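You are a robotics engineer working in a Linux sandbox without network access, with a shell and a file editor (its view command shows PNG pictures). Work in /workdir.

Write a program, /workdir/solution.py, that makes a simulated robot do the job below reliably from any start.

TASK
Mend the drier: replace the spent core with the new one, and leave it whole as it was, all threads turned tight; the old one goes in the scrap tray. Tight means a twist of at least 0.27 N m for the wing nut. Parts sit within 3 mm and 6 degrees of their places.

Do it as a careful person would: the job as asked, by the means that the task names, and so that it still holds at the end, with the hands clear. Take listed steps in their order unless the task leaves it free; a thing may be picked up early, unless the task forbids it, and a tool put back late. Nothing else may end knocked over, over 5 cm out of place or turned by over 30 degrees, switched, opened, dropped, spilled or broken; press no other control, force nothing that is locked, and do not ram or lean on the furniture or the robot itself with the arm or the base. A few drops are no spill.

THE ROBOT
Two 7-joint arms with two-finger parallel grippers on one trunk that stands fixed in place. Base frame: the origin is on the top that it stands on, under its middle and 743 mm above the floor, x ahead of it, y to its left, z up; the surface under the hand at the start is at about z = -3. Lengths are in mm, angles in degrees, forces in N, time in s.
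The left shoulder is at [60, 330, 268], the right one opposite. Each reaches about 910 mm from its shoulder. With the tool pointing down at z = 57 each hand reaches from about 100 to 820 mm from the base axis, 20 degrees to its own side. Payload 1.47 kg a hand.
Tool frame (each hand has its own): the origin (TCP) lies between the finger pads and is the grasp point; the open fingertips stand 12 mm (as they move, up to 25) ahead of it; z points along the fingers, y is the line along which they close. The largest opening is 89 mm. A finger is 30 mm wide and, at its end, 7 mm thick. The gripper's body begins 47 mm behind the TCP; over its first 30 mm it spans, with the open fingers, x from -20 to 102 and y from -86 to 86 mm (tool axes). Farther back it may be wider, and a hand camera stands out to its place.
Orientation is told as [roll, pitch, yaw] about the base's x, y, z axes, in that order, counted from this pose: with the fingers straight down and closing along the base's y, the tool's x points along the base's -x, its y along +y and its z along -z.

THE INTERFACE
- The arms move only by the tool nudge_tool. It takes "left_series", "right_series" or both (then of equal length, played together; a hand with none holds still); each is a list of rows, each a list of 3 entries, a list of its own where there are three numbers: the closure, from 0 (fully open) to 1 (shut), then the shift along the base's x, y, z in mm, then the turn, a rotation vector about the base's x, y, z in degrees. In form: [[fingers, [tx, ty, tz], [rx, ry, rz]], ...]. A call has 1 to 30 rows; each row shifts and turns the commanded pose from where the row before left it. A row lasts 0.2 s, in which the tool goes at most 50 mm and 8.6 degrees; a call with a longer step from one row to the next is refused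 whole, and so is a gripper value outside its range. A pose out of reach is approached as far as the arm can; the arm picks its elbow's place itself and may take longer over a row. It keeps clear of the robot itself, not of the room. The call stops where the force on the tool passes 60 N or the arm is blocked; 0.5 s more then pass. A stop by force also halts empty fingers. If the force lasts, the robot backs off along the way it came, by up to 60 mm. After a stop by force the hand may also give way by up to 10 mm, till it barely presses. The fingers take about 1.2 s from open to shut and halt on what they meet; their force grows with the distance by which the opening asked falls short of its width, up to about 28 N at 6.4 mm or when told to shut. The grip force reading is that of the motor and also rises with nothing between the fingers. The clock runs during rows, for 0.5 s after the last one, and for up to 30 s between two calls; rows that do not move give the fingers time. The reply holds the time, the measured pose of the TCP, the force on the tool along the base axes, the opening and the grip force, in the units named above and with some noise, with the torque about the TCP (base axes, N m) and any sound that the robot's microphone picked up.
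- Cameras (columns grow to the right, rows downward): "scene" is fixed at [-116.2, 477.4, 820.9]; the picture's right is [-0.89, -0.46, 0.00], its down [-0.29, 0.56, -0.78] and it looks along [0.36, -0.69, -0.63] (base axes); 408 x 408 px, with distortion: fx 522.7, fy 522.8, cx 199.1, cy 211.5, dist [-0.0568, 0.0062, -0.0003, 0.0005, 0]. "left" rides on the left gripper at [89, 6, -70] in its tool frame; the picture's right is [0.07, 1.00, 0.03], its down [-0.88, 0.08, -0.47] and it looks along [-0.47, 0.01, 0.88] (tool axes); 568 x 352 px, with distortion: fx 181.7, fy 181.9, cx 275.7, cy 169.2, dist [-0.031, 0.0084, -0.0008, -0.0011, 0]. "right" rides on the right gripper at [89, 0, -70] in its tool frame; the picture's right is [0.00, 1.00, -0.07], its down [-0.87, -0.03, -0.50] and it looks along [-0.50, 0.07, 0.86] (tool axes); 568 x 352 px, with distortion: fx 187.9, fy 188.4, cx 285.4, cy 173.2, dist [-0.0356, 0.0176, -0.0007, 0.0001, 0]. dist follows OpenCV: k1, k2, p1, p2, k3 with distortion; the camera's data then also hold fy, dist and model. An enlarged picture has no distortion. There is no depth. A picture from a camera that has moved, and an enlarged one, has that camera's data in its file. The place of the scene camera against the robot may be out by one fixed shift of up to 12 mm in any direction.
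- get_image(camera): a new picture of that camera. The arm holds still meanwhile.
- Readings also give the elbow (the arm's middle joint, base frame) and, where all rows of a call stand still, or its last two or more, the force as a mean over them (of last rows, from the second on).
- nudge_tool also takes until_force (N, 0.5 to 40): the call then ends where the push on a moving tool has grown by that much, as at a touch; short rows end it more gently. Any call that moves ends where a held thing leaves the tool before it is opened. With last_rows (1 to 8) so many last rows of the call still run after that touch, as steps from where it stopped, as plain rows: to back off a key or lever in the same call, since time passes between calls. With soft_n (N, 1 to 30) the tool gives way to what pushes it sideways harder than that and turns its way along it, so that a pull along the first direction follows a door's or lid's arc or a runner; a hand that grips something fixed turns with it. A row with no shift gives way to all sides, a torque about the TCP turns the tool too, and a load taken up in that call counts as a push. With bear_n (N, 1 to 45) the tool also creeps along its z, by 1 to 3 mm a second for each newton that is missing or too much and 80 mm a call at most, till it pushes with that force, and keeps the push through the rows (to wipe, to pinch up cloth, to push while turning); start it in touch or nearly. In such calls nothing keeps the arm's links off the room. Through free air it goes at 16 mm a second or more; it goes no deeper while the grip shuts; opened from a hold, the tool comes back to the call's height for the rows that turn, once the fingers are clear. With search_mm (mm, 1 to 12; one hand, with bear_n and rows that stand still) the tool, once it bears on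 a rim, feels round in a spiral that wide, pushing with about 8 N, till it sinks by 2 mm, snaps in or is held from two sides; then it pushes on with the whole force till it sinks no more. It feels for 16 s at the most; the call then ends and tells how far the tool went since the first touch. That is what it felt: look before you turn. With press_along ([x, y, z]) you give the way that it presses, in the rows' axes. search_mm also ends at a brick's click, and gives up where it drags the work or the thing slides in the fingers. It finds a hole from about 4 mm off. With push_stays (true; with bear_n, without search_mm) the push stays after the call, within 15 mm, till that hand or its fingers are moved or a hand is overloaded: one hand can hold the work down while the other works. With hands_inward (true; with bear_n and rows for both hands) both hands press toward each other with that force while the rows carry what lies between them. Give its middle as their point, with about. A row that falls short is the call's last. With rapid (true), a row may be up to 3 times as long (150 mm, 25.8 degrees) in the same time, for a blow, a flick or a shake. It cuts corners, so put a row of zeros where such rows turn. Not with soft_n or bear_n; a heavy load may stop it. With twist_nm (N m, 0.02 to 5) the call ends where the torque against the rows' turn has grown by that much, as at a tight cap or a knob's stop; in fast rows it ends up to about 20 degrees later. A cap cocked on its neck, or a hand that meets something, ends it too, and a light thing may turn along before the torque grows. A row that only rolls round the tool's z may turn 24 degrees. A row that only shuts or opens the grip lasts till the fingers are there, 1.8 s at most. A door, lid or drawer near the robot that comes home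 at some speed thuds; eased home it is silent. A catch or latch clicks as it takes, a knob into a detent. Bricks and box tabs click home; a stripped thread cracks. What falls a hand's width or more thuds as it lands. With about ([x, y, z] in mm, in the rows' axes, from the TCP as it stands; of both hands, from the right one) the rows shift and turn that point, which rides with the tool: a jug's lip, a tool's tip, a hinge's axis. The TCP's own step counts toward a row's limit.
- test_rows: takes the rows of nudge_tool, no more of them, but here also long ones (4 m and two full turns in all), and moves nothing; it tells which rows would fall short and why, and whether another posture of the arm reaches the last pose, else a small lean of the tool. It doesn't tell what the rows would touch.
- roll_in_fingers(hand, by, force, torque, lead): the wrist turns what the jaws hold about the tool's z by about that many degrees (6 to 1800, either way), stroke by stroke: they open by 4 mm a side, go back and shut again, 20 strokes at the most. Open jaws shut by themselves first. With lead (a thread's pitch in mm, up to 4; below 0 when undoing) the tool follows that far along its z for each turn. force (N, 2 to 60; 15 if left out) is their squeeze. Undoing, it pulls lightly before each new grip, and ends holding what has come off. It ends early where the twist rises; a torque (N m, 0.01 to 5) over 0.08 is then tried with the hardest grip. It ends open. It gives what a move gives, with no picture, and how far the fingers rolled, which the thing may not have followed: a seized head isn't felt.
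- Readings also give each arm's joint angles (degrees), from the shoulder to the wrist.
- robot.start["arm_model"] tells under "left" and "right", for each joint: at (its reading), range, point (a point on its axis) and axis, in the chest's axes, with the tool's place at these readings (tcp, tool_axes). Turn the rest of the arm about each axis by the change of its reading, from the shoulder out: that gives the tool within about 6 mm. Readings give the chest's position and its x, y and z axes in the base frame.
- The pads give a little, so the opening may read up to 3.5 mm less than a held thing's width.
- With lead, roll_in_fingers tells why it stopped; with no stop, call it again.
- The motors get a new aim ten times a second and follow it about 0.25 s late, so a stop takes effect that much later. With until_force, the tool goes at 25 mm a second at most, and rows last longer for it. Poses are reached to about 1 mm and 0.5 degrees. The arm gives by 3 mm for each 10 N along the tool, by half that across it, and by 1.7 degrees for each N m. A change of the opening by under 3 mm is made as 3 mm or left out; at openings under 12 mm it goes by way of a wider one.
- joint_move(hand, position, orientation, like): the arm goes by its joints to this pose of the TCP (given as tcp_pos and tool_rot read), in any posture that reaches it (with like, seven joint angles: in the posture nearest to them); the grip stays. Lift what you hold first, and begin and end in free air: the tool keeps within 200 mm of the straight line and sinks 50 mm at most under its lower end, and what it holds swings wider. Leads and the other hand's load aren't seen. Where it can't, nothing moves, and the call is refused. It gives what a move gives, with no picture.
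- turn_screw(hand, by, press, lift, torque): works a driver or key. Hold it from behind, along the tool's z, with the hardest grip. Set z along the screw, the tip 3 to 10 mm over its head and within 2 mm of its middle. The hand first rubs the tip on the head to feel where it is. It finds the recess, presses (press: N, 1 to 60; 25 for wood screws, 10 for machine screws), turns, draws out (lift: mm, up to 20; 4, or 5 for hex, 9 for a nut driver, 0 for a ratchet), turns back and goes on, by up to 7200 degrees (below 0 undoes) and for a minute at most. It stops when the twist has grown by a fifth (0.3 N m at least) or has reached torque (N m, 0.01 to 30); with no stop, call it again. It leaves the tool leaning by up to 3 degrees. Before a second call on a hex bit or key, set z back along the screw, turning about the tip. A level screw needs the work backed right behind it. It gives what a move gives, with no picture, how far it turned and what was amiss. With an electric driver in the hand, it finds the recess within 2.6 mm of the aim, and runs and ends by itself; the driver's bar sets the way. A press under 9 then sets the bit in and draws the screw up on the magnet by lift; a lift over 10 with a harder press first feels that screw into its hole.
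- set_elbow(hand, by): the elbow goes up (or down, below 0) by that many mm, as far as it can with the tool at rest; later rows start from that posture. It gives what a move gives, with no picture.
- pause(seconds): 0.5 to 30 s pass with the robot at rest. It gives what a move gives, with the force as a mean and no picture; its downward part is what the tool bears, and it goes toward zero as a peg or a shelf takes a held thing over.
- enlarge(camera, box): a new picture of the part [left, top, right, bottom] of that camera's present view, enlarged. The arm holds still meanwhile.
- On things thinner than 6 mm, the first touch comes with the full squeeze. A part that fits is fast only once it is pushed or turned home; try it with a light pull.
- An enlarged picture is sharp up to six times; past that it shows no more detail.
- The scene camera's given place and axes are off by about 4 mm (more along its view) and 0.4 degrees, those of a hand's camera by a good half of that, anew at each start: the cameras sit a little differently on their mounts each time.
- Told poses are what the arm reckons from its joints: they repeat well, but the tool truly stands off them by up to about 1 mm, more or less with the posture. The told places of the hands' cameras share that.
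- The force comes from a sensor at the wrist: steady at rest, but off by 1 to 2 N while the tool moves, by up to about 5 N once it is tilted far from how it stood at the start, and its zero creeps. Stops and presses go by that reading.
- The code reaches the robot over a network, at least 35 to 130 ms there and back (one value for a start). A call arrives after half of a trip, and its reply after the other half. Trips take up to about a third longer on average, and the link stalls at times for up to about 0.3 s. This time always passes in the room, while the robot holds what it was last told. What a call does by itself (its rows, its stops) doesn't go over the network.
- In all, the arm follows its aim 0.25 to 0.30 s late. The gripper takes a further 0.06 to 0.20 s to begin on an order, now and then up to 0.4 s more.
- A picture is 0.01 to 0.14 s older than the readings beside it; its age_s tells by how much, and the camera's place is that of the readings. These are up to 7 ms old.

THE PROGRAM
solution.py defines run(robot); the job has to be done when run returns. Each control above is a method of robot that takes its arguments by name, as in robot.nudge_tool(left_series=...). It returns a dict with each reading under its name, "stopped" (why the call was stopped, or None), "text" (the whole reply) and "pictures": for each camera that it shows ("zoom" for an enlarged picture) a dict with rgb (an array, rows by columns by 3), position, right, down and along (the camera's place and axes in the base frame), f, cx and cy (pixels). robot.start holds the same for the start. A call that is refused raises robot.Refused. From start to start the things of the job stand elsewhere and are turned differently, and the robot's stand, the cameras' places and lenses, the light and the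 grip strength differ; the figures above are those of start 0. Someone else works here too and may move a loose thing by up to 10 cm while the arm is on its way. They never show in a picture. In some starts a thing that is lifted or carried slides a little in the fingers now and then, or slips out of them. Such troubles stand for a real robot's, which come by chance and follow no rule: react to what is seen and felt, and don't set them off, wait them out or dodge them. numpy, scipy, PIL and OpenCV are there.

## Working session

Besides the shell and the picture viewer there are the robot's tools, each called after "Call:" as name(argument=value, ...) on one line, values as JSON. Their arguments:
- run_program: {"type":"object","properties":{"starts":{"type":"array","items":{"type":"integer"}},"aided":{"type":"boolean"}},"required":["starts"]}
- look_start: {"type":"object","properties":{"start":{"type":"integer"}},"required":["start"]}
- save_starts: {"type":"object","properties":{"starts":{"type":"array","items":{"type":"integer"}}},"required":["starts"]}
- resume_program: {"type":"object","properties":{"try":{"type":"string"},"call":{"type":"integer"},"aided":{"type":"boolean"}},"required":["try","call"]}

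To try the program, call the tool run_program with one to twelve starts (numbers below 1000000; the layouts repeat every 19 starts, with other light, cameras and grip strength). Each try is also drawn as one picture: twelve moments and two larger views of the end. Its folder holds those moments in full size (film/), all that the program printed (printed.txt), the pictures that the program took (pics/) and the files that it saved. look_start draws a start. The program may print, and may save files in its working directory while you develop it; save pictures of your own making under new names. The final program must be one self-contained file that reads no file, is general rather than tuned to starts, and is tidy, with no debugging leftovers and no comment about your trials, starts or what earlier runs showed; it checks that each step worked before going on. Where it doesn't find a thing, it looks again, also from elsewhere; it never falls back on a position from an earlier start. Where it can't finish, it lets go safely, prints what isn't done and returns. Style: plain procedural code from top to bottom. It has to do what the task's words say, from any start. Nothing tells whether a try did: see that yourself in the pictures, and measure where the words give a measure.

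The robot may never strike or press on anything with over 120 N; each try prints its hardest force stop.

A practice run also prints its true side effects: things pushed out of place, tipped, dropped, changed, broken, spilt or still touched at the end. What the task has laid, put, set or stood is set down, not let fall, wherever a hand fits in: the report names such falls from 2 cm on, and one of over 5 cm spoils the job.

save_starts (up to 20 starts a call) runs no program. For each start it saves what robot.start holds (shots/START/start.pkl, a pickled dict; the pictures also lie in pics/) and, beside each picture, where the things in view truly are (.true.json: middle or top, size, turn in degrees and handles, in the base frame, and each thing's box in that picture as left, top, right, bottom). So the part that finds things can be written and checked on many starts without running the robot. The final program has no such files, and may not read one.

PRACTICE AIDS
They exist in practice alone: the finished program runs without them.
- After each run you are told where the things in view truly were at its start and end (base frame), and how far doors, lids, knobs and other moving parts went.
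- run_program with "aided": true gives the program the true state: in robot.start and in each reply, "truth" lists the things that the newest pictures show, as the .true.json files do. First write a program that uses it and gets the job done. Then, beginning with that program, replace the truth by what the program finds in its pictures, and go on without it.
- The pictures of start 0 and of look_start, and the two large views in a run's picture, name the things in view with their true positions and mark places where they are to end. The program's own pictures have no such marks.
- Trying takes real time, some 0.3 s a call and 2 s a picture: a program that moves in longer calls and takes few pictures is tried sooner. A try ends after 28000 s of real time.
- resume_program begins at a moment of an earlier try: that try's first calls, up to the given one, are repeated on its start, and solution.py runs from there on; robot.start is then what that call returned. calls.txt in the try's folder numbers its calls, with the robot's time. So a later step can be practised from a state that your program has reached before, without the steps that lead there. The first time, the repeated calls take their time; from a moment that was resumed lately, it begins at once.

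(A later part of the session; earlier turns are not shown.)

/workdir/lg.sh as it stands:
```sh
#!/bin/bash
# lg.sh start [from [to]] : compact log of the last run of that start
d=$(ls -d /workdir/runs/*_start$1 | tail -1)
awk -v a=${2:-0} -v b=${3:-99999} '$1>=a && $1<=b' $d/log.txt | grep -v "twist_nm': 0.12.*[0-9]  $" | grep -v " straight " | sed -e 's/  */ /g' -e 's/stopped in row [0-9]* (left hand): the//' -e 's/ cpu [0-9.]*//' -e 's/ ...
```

```bash
cd /workdir; grep -n "DROP" runs/019_start*/log.txt | cut -c1-150; W=170 ./lg.sh 4 0 100000 | grep -A400 DROP | grep "spent\|DROP\|PRINT\|MOVED\|tray" | head -40
```

```text
runs/019_start1/log.txt:38: 404.2   DROP ('shell', 1, 'across', 0.9) [344.9 275.3 324.6]
runs/019_start12/log.txt:53: 457.1   DROP ('spring plate', 1, 'rise', 40) [326.6   9.  172.7]
runs/019_start12/log.txt:80: 649.8   DROP ('spring plate', 2, 'across', 0.85) [443.2 101.7 161.8]
runs/019_start14/log.txt:84: 588.4   DROP ('shell', 2, 'across', 0.7) [318.5  -7.5 319.9]
runs/019_start15/log.txt:20: 228.4    DROP ('wing nut', 1, 'across', 0.15) [ 301.8 -151.4  226.5]
runs/019_start15/log.txt:72: 599.9   DROP ('new core', 1, 'rise', 90) [ 253.2 -312.5  171.2]
runs/019_start2/log.txt:87: 582.1   DROP ('shell', 2, 'rise', 60) [130.9 114.5 201.1]
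runs/019_start4/log.txt:58: 457.9   DROP ('spent core', 1, 'across', 0.6) [271.3  56.2 250.9]
runs/019_start6/log.txt:86: 589.1   DROP ('new core', 1, 'across', 0.4) [222.1 -90.4 255.9]
runs/019_start7/log.txt:45: 393.3   DROP ('spring plate', 1, 'across', 0.8) [426.7  28.5 177.8]
runs/019_start7/log.txt:59: 520.7   DROP ('spent core', 1, 'rise', 50) [274.5 -89.3 174. ]
runs/019_start8/log.txt:115: 746.4   DROP ('new core', 1, 'across', 0.93) [302.1 -57.  239.2]
runs/019_start9/log.txt:34: 378.3   DROP ('shell', 1, 'rise', 90) [245.1 -88.9 279.4]
runs/019_start9/log.txt:106: 755.6    DROP ('wing nut', 3, 'across', 0.9) [ 255.3 -145.   216.3]
 457.9 DROP ('spent core', 1, 'across', 0.6) [271.3 56.2 250.9]
 466.3 PRINT Mishap: the spent core has slipped.
 470.9 MOVED wing nut [[416.0, 145.0, 4.0], [190.0, -110.0, 4.0]] [417.0, 189.0, 4.0] 78.0 0
 470.9 MOVED scrap tray [[228.0, 129.0, 9.0]] [209.0, 144.0, 10.0] -33.0 0
 484.3 identify -> 0.18 scrap tray [211.9 143.7 8.5] foot -9.0 yaw 57.8 tilt 0.0 | true [209, 144, 10] foot -9.0 yaw -33.0 tilt 0 v54-55 q 0.54 l 0.34 c309
 508.8 identify -> 0.0 scrap tray [211.9 143.7 8.5] foot -9.0 yaw 57.8 tilt 0.0 | true [209, 144, 10] foot -9.0 yaw -33.0 tilt 0 v62-62 q 0.13 l 0.00 c329
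 613.8 identify -> 0.11 spent core [237.1 89.5 17.5] foot 17.4 yaw -31.3 tilt 89.8 | true [536, 91, 18] foot -11.0 yaw -81.0 tilt 90 v80-81 q 0.49 l 0.22 c380
 629.2 identify -> 0.0 spent core [237.1 89.5 17.5] foot 17.4 yaw -31.3 tilt 89.8 | true [536, 91, 18] foot -11.0 yaw -81.0 tilt 90 v82-83 q 0.40 l 0.18 c388
 629.2 identify -> 0.0 spent core [237.1 89.5 17.5] foot 17.4 yaw -31.3 tilt 89.8 | true [536, 91, 18] foot -11.0 yaw -81.0 tilt 90 v82-83 q 0.40 l 0.18 c388
 635.9 identify -> 0.0 spent core [264.5 158.8 20.7] foot 20.7 yaw -120.0 tilt 90.0 | true [536, 91, 18] foot -11.0 yaw -81.0 tilt 90 v84-85 q 0.31 l 0.22 c394
 645.6 identify -> 0.08 spent core [237.6 89.2 15.4] foot 14.1 yaw 148.7 tilt 88.2 | true [536, 91, 18] foot -11.0 yaw -81.0 tilt 90 v86-87 q 0.45 l 0.18 c402
 653.4 identify -> 0.0 spent core [237.6 89.2 15.4] foot 14.1 yaw 148.7 tilt 88.2 | true [536, 91, 18] foot -11.0 yaw -81.0 tilt 90 v88-89 q 0.38 l 0.20 c408
 653.4 identify -> 0.1 spent core [237.6 89.4 15.4] foot 16.9 yaw -32.0 tilt 92.0 | true [536, 91, 18] foot -11.0 yaw -81.0 tilt 90 v88-89 q 0.44 l 0.23 c408
 653.4 hunt -> True spent core [237.6 89.4 15.4] foot 16.9 yaw -32.0 tilt 92.0 | true [536, 91, 18] foot -11.0 yaw -81.0 tilt 90 v76-89 c408
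1150.6 identify -> 0.3 scrap tray [211.3 142.7 9.6] foot -7.8 yaw 56.6 tilt 0.0 | true [209, 144, 10] foot -9.0 yaw -33.0 tilt 0 v126-127 q 0.76 l 0.40 c740
1165.4 identify -> 0.0 spent core [237.6 89.4 15.4] foot 16.9 yaw -32.0 tilt 92.0 | true [536, 91, 18] foot -11.0 yaw -81.0 tilt 90 v128-129 q 0.38 l 0.16 c749
1165.4 identify -> 0.0 spent core [237.6 89.4 15.4] foot 16.9 yaw -32.0 tilt 92.0 | true [536, 91, 18] foot -11.0 yaw -81.0 tilt 90 v128-129 q 0.38 l 0.16 c749
1194.0 identify -> 0.0 spent core [215.1 86.7 21.9] foot 21.9 yaw -120.0 tilt 90.0 | true [536, 91, 18] foot -11.0 yaw -81.0 tilt 90 v134-135 q 0.34 l 0.23 c765
1202.1 identify -> 0.0 spent core [214.2 87.6 21.9] foot 21.9 yaw -120.0 tilt 90.0 | true [536, 91, 18] foot -11.0 yaw -81.0 tilt 90 v136-137 q 0.35 l 0.21 c772
1212.9 identify -> 0.14 spent core [266.3 156.7 24.3] foot 23.3 yaw -122.9 tilt 88.7 | true [536, 91, 18] foot -11.0 yaw -81.0 tilt 90 v138-139 q 0.52 l 0.28 c779
1220.4 identify -> 0.0 spent core [266.3 156.7 24.3] foot 23.3 yaw -122.9 tilt 88.7 | true [536, 91, 18] foot -11.0 yaw -81.0 tilt 90 v140-141 q 0.32 l 0.16 c785
1220.4 identify -> 0.0 spent core [266.3 156.7 24.3] foot 23.3 yaw -122.9 tilt 88.7 | true [536, 91, 18] foot -11.0 yaw -81.0 tilt 90 v140-141 q 0.32 l 0.16 c785
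1220.4 identify -> 0.09 spent core [237.5 95. 33.5] foot 45.1 yaw 150.9 tilt 106.1 | true [536, 91, 18] foot -11.0 yaw -81.0 tilt 90 v134-135 q 0.34 l 0.25 c785
1231.6 identify -> 0.0 spent core [237.5 95. 33.5] foot 45.1 yaw 150.9 tilt 106.1 | true [536, 91, 18] foot -11.0 yaw -81.0 tilt 90 v142-143 q 0.23 l 0.12 c791
1231.6 identify -> 0.0 spent core [237.5 95. 33.5] foot 45.1 yaw 150.9 tilt 106.1 | true [536, 91, 18] foot -11.0 yaw -81.0 tilt 90 v142-143 q 0.25 l 0.18 c791
1231.6 identify -> 0.1 spent core [234.1 94. 21. ] foot 18.7 yaw 146.8 tilt 86.8 | true [536, 91, 18] foot -11.0 yaw -81.0 tilt 90 v136-137 q 0.42 l 0.24 c791
1243.7 identify -> 0.0 spent core [234.1 94. 21. ] foot 18.7 yaw 146.8 tilt 86.8 | true [536, 91, 18] foot -11.0 yaw -81.0 tilt 90 v144-145 q 0.18 l 0.08 c798
1243.7 identify -> 0.0 spent core [234.1 94. 21. ] foot 18.7 yaw 146.8 tilt 86.8 | true [536, 91, 18] foot -11.0 yaw -81.0 tilt 90 v144-145 q 0.21 l 0.15 c798
1243.7 identify -> 0.14 spent core [266.3 156.7 24.3] foot 23.3 yaw -122.9 tilt 88.7 | true [536, 91, 18] foot -11.0 yaw -81.0 tilt 90 v138-139 q 0.52 l 0.28 c798
1259.6 identify -> 0.0 spent core [266.3 156.7 24.3] foot 23.3 yaw -122.9 tilt 88.7 | true [536, 91, 18] foot -11.0 yaw -81.0 tilt 90 v146-147 q 0.36 l 0.17 c806
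1259.6 identify -> 0.0 spent core [266.3 156.7 24.3] foot 23.3 yaw -122.9 tilt 88.7 | true [536, 91, 18] foot -11.0 yaw -81.0 tilt 90 v146-147 q 0.36 l 0.17 c806
1259.6 hunt -> False spent core [266.3 156.7 24.3] foot 23.3 yaw -122.9 tilt 88.7 | true [536, 91, 18] foot -11.0 yaw -81.0 tilt 90 v130-147 c806
1288.7 identify -> 0.08 spent core [210.7 88.2 21.5] foot 20.7 yaw 56.8 tilt 89.0 | true [536, 91, 18] foot -11.0 yaw -81.0 tilt 90 v152-153 q 0.40 l 0.21 c822
1298.6 identify -> 0.0 spent core [210.7 88.2 21.5] foot 20.7 yaw 56.8 tilt 89.0 | true [536, 91, 18] foot -11.0 yaw -81.0 tilt 90 v154-155 q 0.12 l 0.12 c829
1298.6 identify -> 0.12 spent core [233.2 91.2 20.7] foot 22.2 yaw -31.6 tilt 92.1 | true [536, 91, 18] foot -11.0 yaw -81.0 tilt 90 v154-155 q 0.48 l 0.25 c829
1298.6 hunt -> True spent core [233.2 91.2 20.7] foot 22.2 yaw -31.6 tilt 92.1 | true [536, 91, 18] foot -11.0 yaw -81.0 tilt 90 v148-155 c829
1329.5 PRINT The drier is mended.
```

```bash
cd /workdir && W=170 ./lg.sh 12 0 100000 | grep -A400 DROP | grep "spent\|DROP\|PRINT\|MOVED\|tray\|plate\|tool \[" | head -90
```

```text
 457.1 DROP ('spring plate', 1, 'rise', 40) [326.6 9. 172.7]
 466.4 PRINT Mishap: the spring plate has slipped.
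 484.9 identify -> 0.24 scrap tray [446.6 296.2 11.2] foot -6.9 yaw 26.9 tilt 0.0 | true [445, 299, 13] foot -4.0 yaw -63.0 tilt 0 v51-52 q 0.64 l 0.37 c288
 504.9 identify -> 0.08 spent core [325.9 9. 77.6] foot 38.0 yaw 93.6 tilt 0.6 | true [325, 8, 76] foot 36.0 yaw -86.0 tilt 0 v56-57 q 0.68 l 0.12 c304
 504.9 identify -> 0.0 spent core [325.9 9. 77.6] foot 38.0 yaw 93.6 tilt 0.6 | true [325, 8, 76] foot 36.0 yaw -86.0 tilt 0 v56-57 q 0.68 l 0.12 c304
 536.2 identify -> 0.0 spent core [537.2 30.8 36. ] foot -3.7 yaw 0.0 tilt 0.0 | true [325, 8, 76] foot 36.0 yaw -86.0 tilt 0 v62-63 q 0.65 l 0.32 c321
 546.0 identify -> 0.19 spent core [492.7 267.8 28.5] foot 28.0 yaw -62.5 tilt 89.3 | true [325, 8, 76] foot 36.0 yaw -86.0 tilt 0 v64-65 q 0.53 l 0.35 c328
 553.7 identify -> 0.1 spent core [494.5 266.9 31.2] foot 30.4 yaw -63.7 tilt 88.8 | true [325, 8, 76] foot 36.0 yaw -86.0 tilt 0 v66-67 q 0.40 l 0.25 c334
 553.7 identify -> 0.1 spent core [494.8 264.7 27.2] foot 27.6 yaw 116.5 tilt 90.7 | true [325, 8, 76] foot 36.0 yaw -86.0 tilt 0 v66-67 q 0.39 l 0.26 c334
 553.7 hunt -> True spent core [494.8 264.7 27.2] foot 27.6 yaw 116.5 tilt 90.7 | true [325, 8, 76] foot 36.0 yaw -86.0 tilt 0 v58-67 c334
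 625.4 identify -> 0.37 spring plate [325.7 8.8 123.4] foot 108.6 yaw 94.0 tilt 0.6 | true [325, 8, 123] foot 108.0 yaw -83.0 tilt 0 v78-79 q 0.82 l 0.45 c366
 633.7 identify -> 0.26 spring plate [325.5 8.4 122.1] foot 107.4 yaw 94.0 tilt 0.7 | true [325, 8, 123] foot 108.0 yaw -83.0 tilt 0 v80-81 q 0.65 l 0.40 c372
 633.7 hunt -> True spring plate [325.5 8.4 122.1] foot 107.4 yaw 94.0 tilt 0.7 | true [325, 8, 123] foot 108.0 yaw -83.0 tilt 0 v74-81 c372
 640.1 still_there -> True spring plate [325.3 8.4 122.1] foot 107.4 yaw 93.7 tilt 0.7 | true [325, 8, 123] foot 108.0 yaw -83.0 tilt 0 v83-83 q 0.74 l 0.32 c377
 645.4 pick -> None spring plate [325.3 8.4 122.1] foot 107.4 yaw 93.7 tilt 0.7 | true [325, 8, 123] foot 108.0 yaw -83.0 tilt 0 v82-83 c381
 645.4 tool [325.6 8.5 146.7] yaw 93 lean [-0.1 -0.6] wrist -36 w 25.6
 649.8 DROP ('spring plate', 2, 'across', 0.85) [443.2 101.7 161.8]
 658.8 PRINT Mishap: the spring plate has slipped.
 683.3 identify -> 0.23 scrap tray [446.4 295.1 10.4] foot -7.5 yaw 26.9 tilt 0.0 | true [445, 299, 13] foot -4.0 yaw -63.0 tilt 0 v86-87 q 0.69 l 0.34 c404
 687.8 identify -> 0.0 scrap tray [446.4 295.1 10.4] foot -7.5 yaw 26.9 tilt 0.0 | true [445, 299, 13] foot -4.0 yaw -63.0 tilt 0 v88-88 q 0.20 l 0.00 c407
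 706.1 identify -> 0.11 spent core [491.5 267.6 26.8] foot 29.3 yaw 117.8 tilt 93.6 | true [325, 8, 76] foot 36.0 yaw -86.0 tilt 0 v92-93 q 0.36 l 0.29 c421
 706.1 identify -> 0.11 spent core [491.5 267.6 26.8] foot 29.3 yaw 117.8 tilt 93.6 | true [325, 8, 76] foot 36.0 yaw -86.0 tilt 0 v92-93 q 0.36 l 0.29 c421
 774.7 identify -> 0.3 spring plate [478.2 100.4 4.6] foot 19.3 yaw -1.2 tilt 174.2 | true [478, 100, 12] foot -4.0 yaw -93.0 tilt 0 v104-105 q 0.66 l 0.45 c453
 783.1 identify -> 0.0 spring plate [478.2 100.4 4.6] foot 19.3 yaw -1.2 tilt 174.2 | true [478, 100, 12] foot -4.0 yaw -93.0 tilt 0 v106-107 q 0.77 l 0.41 c459
 783.1 identify -> 0.11 spring plate [477.8 98.2 3.5] foot -11.2 yaw -0.9 tilt 0.2 | true [478, 100, 12] foot -4.0 yaw -93.0 tilt 0 v106-107 q 0.77 l 0.42 c459
 783.1 hunt -> True spring plate [477.8 98.2 3.5] foot -11.2 yaw -0.9 tilt 0.2 | true [478, 100, 12] foot -4.0 yaw -93.0 tilt 0 v100-107 c459
 797.4 tool [537.2 27.7 70.3] yaw -90 lean [-0.1 0.2] wrist 122 w 49.1
 802.0 MOVED spent core [[325.0, 8.0, 76.0]] [213.0, 30.0, 22.0] -98.0 90
 815.2 tool [323.2 7.5 111.1] yaw -101 lean [-0.5 0.8] wrist 128 w 50.0
 835.0 still_there -> True spring plate [475.2 103. 3.5] foot -11.2 yaw -1.0 tilt 0.2 | true [478, 100, 12] foot -4.0 yaw -93.0 tilt 0 v115-115 q 0.54 l 0.22 c491
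 842.9 PRINT Mishap: the fingers have missed the spring plate.
 848.2 MOVED spring plate [[478.0, 100.0, 12.0]] [472.0, 93.0, 12.0] -94.0 0
 865.8 identify -> 0.3 scrap tray [446.4 300.1 10.3] foot -8.1 yaw 26.9 tilt 0.0 | true [445, 299, 13] foot -4.0 yaw -63.0 tilt 0 v118-119 q 0.80 l 0.38 c513
 874.1 identify -> 0.14 spring plate [471.7 95.1 3.8] foot -10.9 yaw -1.4 tilt 3.1 | true [472, 93, 12] foot -4.0 yaw -94.0 tilt 0 v121-122 q 0.45 l 0.30 c521
 874.1 identify -> 0.14 spring plate [471.7 95.1 3.8] foot -10.9 yaw -1.4 tilt 3.1 | true [472, 93, 12] foot -4.0 yaw -94.0 tilt 0 v121-122 q 0.71 l 0.40 c521
 894.9 identify -> 0.12 spent core [491.2 267.4 25.8] foot 28.4 yaw 117.9 tilt 93.7 | true [213, 30, 22] foot -13.0 yaw -98.0 tilt 90 v126-127 q 0.39 l 0.31 c535
 894.9 identify -> 0.12 spent core [491.2 267.4 25.8] foot 28.4 yaw 117.9 tilt 93.7 | true [213, 30, 22] foot -13.0 yaw -98.0 tilt 90 v126-127 q 0.39 l 0.31 c535
 930.2 still_there -> True spring plate [471.3 96.1 3.8] foot -10.9 yaw -1.0 tilt 3.1 | true [472, 93, 12] foot -4.0 yaw -94.0 tilt 0 v136-136 q 0.45 l 0.31 c559
 937.2 PRINT Mishap: the fingers have missed the spring plate.
 962.8 identify -> 0.25 scrap tray [446.2 299.9 10.1] foot -7.9 yaw 26.8 tilt 0.0 | true [445, 299, 13] foot -4.0 yaw -63.0 tilt 0 v139-140 q 0.69 l 0.35 c581
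 971.2 identify -> 0.2 spring plate [470.3 93.6 6.6] foot -8.2 yaw -0.7 tilt 1.4 | true [472, 93, 12] foot -4.0 yaw -94.0 tilt 0 v142-143 q 0.51 l 0.39 c589
 992.6 identify -> 0.12 spent core [491.5 267.5 26. ] foot 28.4 yaw 118.0 tilt 93.5 | true [213, 30, 22] foot -13.0 yaw -98.0 tilt 90 v147-148 q 0.39 l 0.29 c604
 992.6 identify -> 0.11 spent core [493.5 264.2 23.9] foot 24.3 yaw 116.4 tilt 90.5 | true [213, 30, 22] foot -13.0 yaw -98.0 tilt 90 v147-148 q 0.39 l 0.29 c604
1027.6 still_there -> True spring plate [470.9 95.1 6.6] foot -8.2 yaw -0.8 tilt 1.4 | true [472, 93, 12] foot -4.0 yaw -94.0 tilt 0 v157-157 q 0.57 l 0.32 c628
1034.6 pick -> None spring plate [470.9 95.1 6.6] foot -8.2 yaw -0.8 tilt 1.4 | true [472, 93, 12] foot -4.0 yaw -94.0 tilt 0 v155-157 c634
1034.6 tool [471.3 94.6 32.3] yaw 119 lean [1.1 0.6] wrist -30 w 25.6
1038.9 look_in_hand -> True spring plate [325.3 9.9 139.3] foot 124.6 yaw -15.1 tilt 0.3 | true [326, 7, 146] foot 130.0 yaw -107.0 tilt 1 v158-158 grip [-0.3 0.2 41.6] [
1041.2 lower_onto -> None spring plate [325.8 9.9 121.5] foot 106.7 yaw -15.0 tilt 0.0 | true [326, 7, 146] foot 130.0 yaw -107.0 tilt 1 v158-158 c638
1041.2 tool [325.3 9.5 144. ] yaw 105 lean [-0.1 0.1] wrist -26 w 25.6
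1050.0 identify -> 0.3 spring plate [326.1 7.1 122. ] foot 107.3 yaw -15.0 tilt 0.9 | true [326, 7, 123] foot 108.0 yaw -107.0 tilt 0 v159-160 q 0.81 l 0.37 c646
1058.4 still_there -> True spring plate [326.4 7.3 122. ] foot 107.3 yaw -14.9 tilt 0.9 | true [326, 7, 123] foot 108.0 yaw -107.0 tilt 0 v162-162 q 0.78 l 0.29 c651
1065.6 pick -> None spring plate [326.4 7.3 122. ] foot 107.3 yaw -14.9 tilt 0.9 | true [326, 7, 123] foot 108.0 yaw -107.0 tilt 0 v161-162 c657
1065.6 tool [326.6 7.7 147.2] yaw -114 lean [-0.3 0.7] wrist 114 w 25.6
1067.5 look_in_hand -> True spring plate [325.1 8.3 138.4] foot 123.7 yaw -15.5 tilt 0.5 | true [325, 9, 143] foot 126.0 yaw -108.0 tilt 1 v163-163 grip [-2.2 0. 42.7] [-
1070.5 lower_onto -> None spring plate [325.8 9.9 121.5] foot 106.7 yaw -15.0 tilt 0.0 | true [325, 9, 143] foot 126.0 yaw -108.0 tilt 1 v163-163 c662
1070.5 tool [325.8 11.5 147.5] yaw -114 lean [-0.8 -0.3] wrist 113 w 25.6
1080.0 identify -> 0.32 spring plate [325.4 9.1 121.4] foot 106.7 yaw -15.5 tilt 0.7 | true [325, 9, 123] foot 108.0 yaw -105.0 tilt 0 v164-165 q 0.78 l 0.41 c671
1092.8 tool [138. 55.6 134. ] yaw 170 lean [0. 0.] wrist 57 w 22.0
1109.5 tool [324.7 7.5 173.7] yaw -176 lean [0.3 -0.3] wrist 54 w 22.0
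1134.0 tool [191.3 -51.7 34.7] yaw 61 lean [-0.1 0.2] wrist -47 w 4.9
1148.2 tool [329.6 -48.7 192.4] yaw -66 lean [-0. 0.1] wrist 169 w 4.9
1322.7 tool [310.9 190.1 34.9] yaw -100 lean [-0.4 -0.3] wrist 91 w 4.9
1330.0 tool [320.1 67.2 192.4] yaw -46 lean [-0.2 -0.6] wrist 149 w 4.9
1513.6 identify -> 0.22 scrap tray [446.4 300.1 9.9] foot -8.6 yaw 26.9 tilt 0.0 | true [445, 299, 13] foot -4.0 yaw -63.0 tilt 0 v188-189 q 0.67 l 0.32 c924
1520.8 identify -> 0.09 spent core [491.2 270.4 23.6] foot 22.9 yaw 116.9 tilt 89.0 | true [213, 30, 22] foot -13.0 yaw -98.0 tilt 90 v190-191 q 0.38 l 0.25 c930
1520.8 identify -> 0.09 spent core [491.2 270.4 23.6] foot 22.9 yaw 116.9 tilt 89.0 | true [213, 30, 22] foot -13.0 yaw -98.0 tilt 90 v190-191 q 0.38 l 0.25 c930
1557.0 PRINT The drier is mended.
```

```bash
cd /workdir && W=150 ./lg.sh 8 0 900 | grep -v "identify -> 0.[1-9].* \(shell\|scrap tray\|spring plate\)" | grep -v "twist\|turn_tight\|look_in_hand\|still_there -> True" | sed -n 10,90p
```

```text
 26.4 edge -7.0 750.0 gain [106.9 106.8 106.7] grey [122.7 121.1 125.4]
 82.9 identify -> 0.27 new core [200. -179.2 29.2] foot -9.9 yaw 1.3 tilt 0.7 | true [201, -180, 30] foot -9.0 yaw -115.0 tilt 0 v18-19 q 0.74 l 0.37 
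 90.3 identify -> 0.33 wing nut [295.4 -114.2 152.6] foot 140.7 yaw 122.1 tilt 0.0 | true [296, -115, 152] foot 141.0 yaw 122.0 tilt 0 v20-21 q 0.92 l
 95.9 identify -> 0.34 wing nut [309.2 -1.3 151.6] foot 139.6 yaw 22.1 tilt 0.2 | true [310, -2, 151] foot 140.0 yaw -158.0 tilt 0 v22-23 q 0.93 l 0.3
 103.6 straddle -> (180, np.float64(62.08109309306843)) wing nut [295.4 -114.1 152.6] foot 140.7 yaw 122.1 tilt 0.0 | true [296, -115, 152] foot 141.0
 187.3 . {'until_force': 5} [159.5, -80.0, 29.6] -119.9 F [0.6, 0.2, 0.7] Tz 0.02 w 4.9 the force on the tool changed by as much 
 187.3 lower_onto -> None wing nut [160. -80. 3.1] foot -8.8 yaw 60.0 tilt 0.0 | true [160, -81, 25] foot 13.0 yaw 60.0 tilt 0 v24-25 c116
 187.3 tool [159.5 -80. 29.6] yaw -120 lean [0.2 0.1] wrist 137 w 4.9
 188.5 take_nut_off -> None wing nut [160. -80. 3.1] foot -8.8 yaw 60.0 tilt 0.0 | true [160, -81, 25] foot 13.0 yaw 60.0 tilt 0 v24-25 c117
 195.3 identify -> 0.35 wing nut [159.8 -80.3 3.1] foot -8.8 yaw 60.3 tilt 0.2 | true [160, -81, 3] foot -9.0 yaw 60.0 tilt 0 v26-27 q 0.94 l 0.38 c12
 201.4 straddle -> (180, np.float64(142.07622867547178)) wing nut [309.1 -1.4 151.6] foot 139.6 yaw 22.1 tilt 0.0 | true [310, -2, 151] foot 140.0 yaw
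 296.0 identify -> 0.0 new core [200. -179.2 29.2] foot -9.9 yaw 1.3 tilt 0.7 | true [201, -180, 30] foot -9.0 yaw -115.0 tilt 0 v28-28 q 0.90 l 0.08 
 298.0 . {} [444.8, -34.9, 103.0] -120.3 F [0.5, -0.1, 0.2] Tz 0.01 w 0.0 the held thing left the tool; the comman 
 301.7 PRINT Mishap: the wing nut has slipped.
 330.1 identify -> 0.29 new core [199.6 -179.2 29.9] foot -9.2 yaw 1.6 tilt 0.3 | true [201, -180, 30] foot -9.0 yaw -115.0 tilt 0 v33-34 q 0.75 l 0.3
 335.8 identify -> 0.37 wing nut [159.6 -80.2 4. ] foot -7.9 yaw 60.2 tilt 0.3 | true [160, -81, 3] foot -9.0 yaw 60.0 tilt 0 v35-36 q 0.93 l 0.40 c21
 389.8 identify -> 0.0 wing nut [160. -80. 3.1] foot -8.8 yaw 60.0 tilt 0.0 | true [160, -81, 3] foot -9.0 yaw 60.0 tilt 0 v41-42 q 0.81 l 0.33 c227
 405.6 identify -> 0.0 wing nut [160. -80. 3.1] foot -8.8 yaw 60.0 tilt 0.0 | true [160, -81, 3] foot -9.0 yaw 60.0 tilt 0 v43-44 q 0.72 l 0.30 c233
 405.6 x left hand would fall short: row 3 (row 3: the arm is stretched; short by 94.0 mm and 6.0 degrees; no clear posture reaches the las
 405.6 x left hand would fall short: row 4, 5 (row 4: the arm is stretched; short by 13.0 mm and 5.0 degrees; no clear posture reaches the 
 405.6 x left hand would fall short: row 5, 6 (row 5: the arm is stretched; short by 72.0 mm and 31.0 degrees; no clear posture reaches the
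 405.6 x left hand would fall short: row 4, 5 (row 4: the arm is stretched; short by 137.0 mm and 0.0 degrees; no clear posture reaches the
 405.6 x left hand would fall short: row 4, 5, 6 (row 4: the arm is stretched; short by 69.0 mm and 20.0 degrees; no clear posture reaches 
 405.6 x left hand would fall short: row 4, 5 (row 4: the arm is stretched; short by 139.0 mm and 29.0 degrees; no clear posture reaches th
 418.0 elbow [251.3, 155.1, 414.9] [44.1, 50.3, -8.4, 19.7, 6.7, 110.0, 160.9]
 418.0 x left hand would fall short: row 1, 2, 3, 4 (row 1: the arm is stretched; short by 27.0 mm and 38.0 degrees; no clear posture reach
 418.0 x left hand would fall short: row 1, 2, 3, 4, 5 (row 1: the arm is stretched; short by 4.0 mm and 29.0 degrees; no clear posture rea
 418.0 x left hand would fall short: row 1, 2, 3, 4, 5, 6, 7 (row 1: the arm is stretched; short by 26.0 mm and 35.0 degrees; no clear post
 418.0 x left hand would fall short: row 1, 2, 3, 4, 5, 6 (row 1: the arm is stretched; short by 30.0 mm and 35.0 degrees; no clear posture
 418.0 x left hand would fall short: row 1, 2, 3, 4, 5, 6, 7 (row 1: the arm is stretched; short by 26.0 mm and 35.0 degrees; no clear post
 418.0 identify -> 0.22 wing nut [566.4 -166.9 -1.4] foot 3.6 yaw 10.1 tilt 114.5 | true [568, -168, -2] foot -14.0 yaw 10.0 tilt 114 v45-45 q 0.78 l 
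 427.4 elbow [261.1, 127.9, 355.0] [45.9, 62.9, -3.9, 40.0, 3.4, 77.6, 133.4]
 427.4 x left hand would fall short: row 4 (row 4: the arm is stretched; short by 83.0 mm and 34.0 degrees; no clear posture reaches the la
 435.3 x left hand would fall short: row 3 (row 3: the arm is stretched; short by 82.0 mm and 14.0 degrees; no clear posture reaches the la
 439.9 identify -> 0.18 wing nut [566.4 -167.6 -2.4] foot 2.4 yaw 9.7 tilt 113.5 | true [568, -168, -2] foot -14.0 yaw 10.0 tilt 114 v46-47 q 0.62 l 0
 439.9 hunt -> True wing nut [566.4 -167.6 -2.4] foot 2.4 yaw 9.7 tilt 113.5 | true [568, -168, -2] foot -14.0 yaw 10.0 tilt 114 v37-47 c373
 452.4 elbow [277.0, 134.1, 324.0] [40.2, 69.1, 10.8, 44.2, -11.1, 67.4, -31.7]
 454.8 pick -> None wing nut [567. -167.1 -2.4] foot 2.4 yaw 10.0 tilt 113.5 | true [568, -168, -2] foot -14.0 yaw 10.0 tilt 114 v48-48 c383
 454.8 tool [568.5 -171.8 15.9] yaw 100 lean [0. -0.1] wrist -32 w 38.1
 460.1 . {} [458.2, -17.2, 39.7] 110.3 F [1.5, 0.1, -0.5] Tz -0.09 w 0.0 the held thing left the tool; the comman 
 464.0 PRINT Mishap: the wing nut has slipped.
 499.4 identify -> 0.3 new core [199.8 -179.5 29.5] foot -9.6 yaw 1.7 tilt 0.4 | true [201, -180, 30] foot -9.0 yaw -115.0 tilt 0 v53-54 q 0.80 l 0.37
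 509.3 identify -> 0.33 wing nut [159.8 -80.2 3.2] foot -8.7 yaw 60.3 tilt 0.2 | true [160, -81, 3] foot -9.0 yaw 60.0 tilt 0 v55-56 q 0.91 l 0.36 c42
 555.3 identify -> 0.21 wing nut [487.5 -71. -3.1] foot -2.8 yaw -156.8 tilt 91.6 | true [488, -72, -1] foot -9.0 yaw 24.0 tilt 90 v61-62 q 0.67 l 0.3
 564.8 identify -> 0.26 wing nut [487.2 -72. -0.1] foot -0.0 yaw -156.1 tilt 90.6 | true [488, -72, -1] foot -9.0 yaw 24.0 tilt 90 v63-64 q 0.78 l 0.3
 564.8 hunt -> True wing nut [487.2 -72. -0.1] foot -0.0 yaw -156.1 tilt 90.6 | true [488, -72, -1] foot -9.0 yaw 24.0 tilt 90 v57-64 c443
 585.6 pick -> None wing nut [486.9 -71.3 -0.1] foot -0.0 yaw -156.4 tilt 90.6 | true [488, -72, -1] foot -9.0 yaw 24.0 tilt 90 v65-66 c454
 585.6 tool [483.7 -64.5 18.9] yaw -66 lean [-18.4 -8. ] wrist 108 w 38.1
 595.3 . {'until_force': 5} [453.1, -37.9, 15.8] -109.9 F [-2.7, -0.3, 3.8] Tz -0.29 w 38.1 the force on the tool changed by as much 
 595.3 lower_onto -> None wing nut [460. -20. 4.1] foot -7.7 yaw 160.0 tilt 8.0 | true [460, -20, 25] foot 12.0 yaw -20.0 tilt 7 v67-67 c461
 595.3 tool [453.1 -37.9 15.8] yaw -110 lean [58.6 -22.3] wrist 124 w 38.1
 610.7 identify -> 0.32 wing nut [458.9 -21.5 3.8] foot -8.1 yaw 157.7 tilt 1.0 | true [460, -22, 3] foot -9.0 yaw -22.0 tilt 0 v68-69 q 0.89 l 0.36 c
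 625.3 pick -> None shell [302.6 -57.8 99.7] foot 30.9 yaw 83.1 tilt 0.1 | true [303, -58, 97] foot 30.0 yaw -97.0 tilt 0 v70-71 c483
 625.3 tool [302.8 -57.4 166.8] yaw 174 lean [-0.3 0. ] wrist 51 w 21.6
 636.1 . {'until_force': 14} [145.5, 53.6, 127.5] 170.5 F [0.4, 0.1, -3.1] Tz 0.01 w 21.6 the force on the tool changed by as much 
 636.1 lower_onto -> None shell [145. 55. 60.1] foot -8.8 yaw 80.0 tilt 0.0 | true [145, 54, 79] foot 12.0 yaw -100.0 tilt 0 v72-73 c489
 636.1 tool [145.5 53.6 127.5] yaw 170 lean [-0.3 -0.2] wrist 57 w 21.6
 655.1 identify -> 0.0 new core [199.8 -179.5 29.5] foot -9.6 yaw 1.7 tilt 0.4 | true [201, -180, 30] foot -9.0 yaw -115.0 tilt 0 v78-78 q 0.88 l 0.05
 663.8 pick -> None spring plate [302.3 -57.9 115.1] foot 100.6 yaw 82.8 tilt 0.3 | true [303, -58, 116] foot 101.0 yaw -97.0 tilt 0 v78-79 c514
 663.8 tool [302.2 -58.4 140. ] yaw 53 lean [0.4 -0. ] wrist -70 w 25.1
 673.4 . {'until_force': 5} [415.5, 53.6, 30.2] 70.0 F [0.3, 0.3, -0.4] Tz 0.0 w 25.1 the force on the tool changed by as much 
 673.4 lower_onto -> None spring plate [415. 55. 5.7] foot -8.8 yaw 100.0 tilt 0.0 | true [416, 55, 29] foot 13.0 yaw -80.0 tilt 0 v80-81 c520
 673.4 tool [415.5 53.6 30.2] yaw 70 lean [0.3 -0.1] wrist -78 w 25.1
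 688.8 identify -> 0.22 spent core [302.3 -57.7 68.4] foot 29.3 yaw 83.4 tilt 0.1 | true [303, -58, 70] foot 30.0 yaw -97.0 tilt 0 v84-85 q 0.78 l 0.2
 693.0 identify -> 0.0 scrap tray [395.5 210.6 8.8] foot -6.9 yaw 79.1 tilt 0.0 | true [396, 208, 8] foot -9.0 yaw -101.0 tilt 0 v86-86 q 0.28 l 0.00 
 702.3 pick -> None spent core [302.2 -57.2 68.4] foot 29.3 yaw 83.2 tilt 0.1 | true [303, -58, 70] foot 30.0 yaw -97.0 tilt 0 v86-87 c545
 702.3 tool [301.8 -57.7 102.6] yaw -107 lean [0.2 0. ] wrist 131 w 49.7
 714.7 . {'until_force': 5} [395.9, 210.2, 67.8] -90.3 F [0.0, -0.1, -2.9] Tz 0.01 w 49.1 the force on the tool changed by as much 
 714.7 lower_onto -> None spent core [395.5 210.6 34.3] foot -4.8 yaw 100.0 tilt 0.0 | true [396, 211, 81] foot 41.0 yaw -84.0 tilt 1 v88-89 c551
 714.7 tool [395.9 210.2 67.8] yaw -90 lean [0.1 -0.1] wrist 112 w 49.1
 723.4 identify -> 0.29 spent core [396.1 211.1 33.4] foot -5.7 yaw 100.1 tilt 0.2 | true [397, 211, 34] foot -5.0 yaw -84.0 tilt 0 v90-91 q 0.80 l 0.
 742.4 pick -> None new core [200.2 -179.6 29.5] foot -9.6 yaw 1.7 tilt 0.4 | true [201, -180, 30] foot -9.0 yaw -115.0 tilt 0 v92-94 c573
 742.4 tool [199.7 -179.2 64.5] yaw 121 lean [0.1 -0. ] wrist 21 w 48.9
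 746.4 DROP ('new core', 1, 'across', 0.93) [302.1 -57. 239.2]
 754.4 PRINT Mishap: the new core has slipped.
 758.2 MOVED wing nut [[460.0, -22.0, 3.0], [160.0, -81.0, 3.0]] [49.0, -33.0, -1.0] -109.0 90
 766.0 identify -> 0.0 shell [145. 54.3 60.5] foot -8.4 yaw 79.9 tilt 0.2 | true [146, 53, 58] foot -9.0 yaw -100.0 tilt 0 v97-97 q 0.19 l 0.01 c590
 788.0 identify -> 0.3 spent core [395.8 211.2 33.1] foot -6.0 yaw 99.9 tilt 0.2 | true [397, 211, 34] foot -5.0 yaw -84.0 tilt 0 v104-105 q 0.78 l 0.
 800.9 identify -> 0.0 wing nut [159.8 -80.2 3.2] foot -8.7 yaw 60.3 tilt 0.2 | true [49, -33, -1] foot -9.0 yaw -109.0 tilt 90 v107-108 q 0.14 l 0.01
 800.9 identify -> 0.0 wing nut [159.8 -80.2 3.2] foot -8.7 yaw 60.3 tilt 0.2 | true [49, -33, -1] foot -9.0 yaw -109.0 tilt 90 v107-108 q 0.46 l 0.02
 848.3 identify -> 0.16 wing nut [48.6 -31.7 -1.3] foot -1.0 yaw 71.3 tilt 91.8 | true [49, -33, -1] foot -9.0 yaw -109.0 tilt 90 v113-114 q 0.75 l 0.
```

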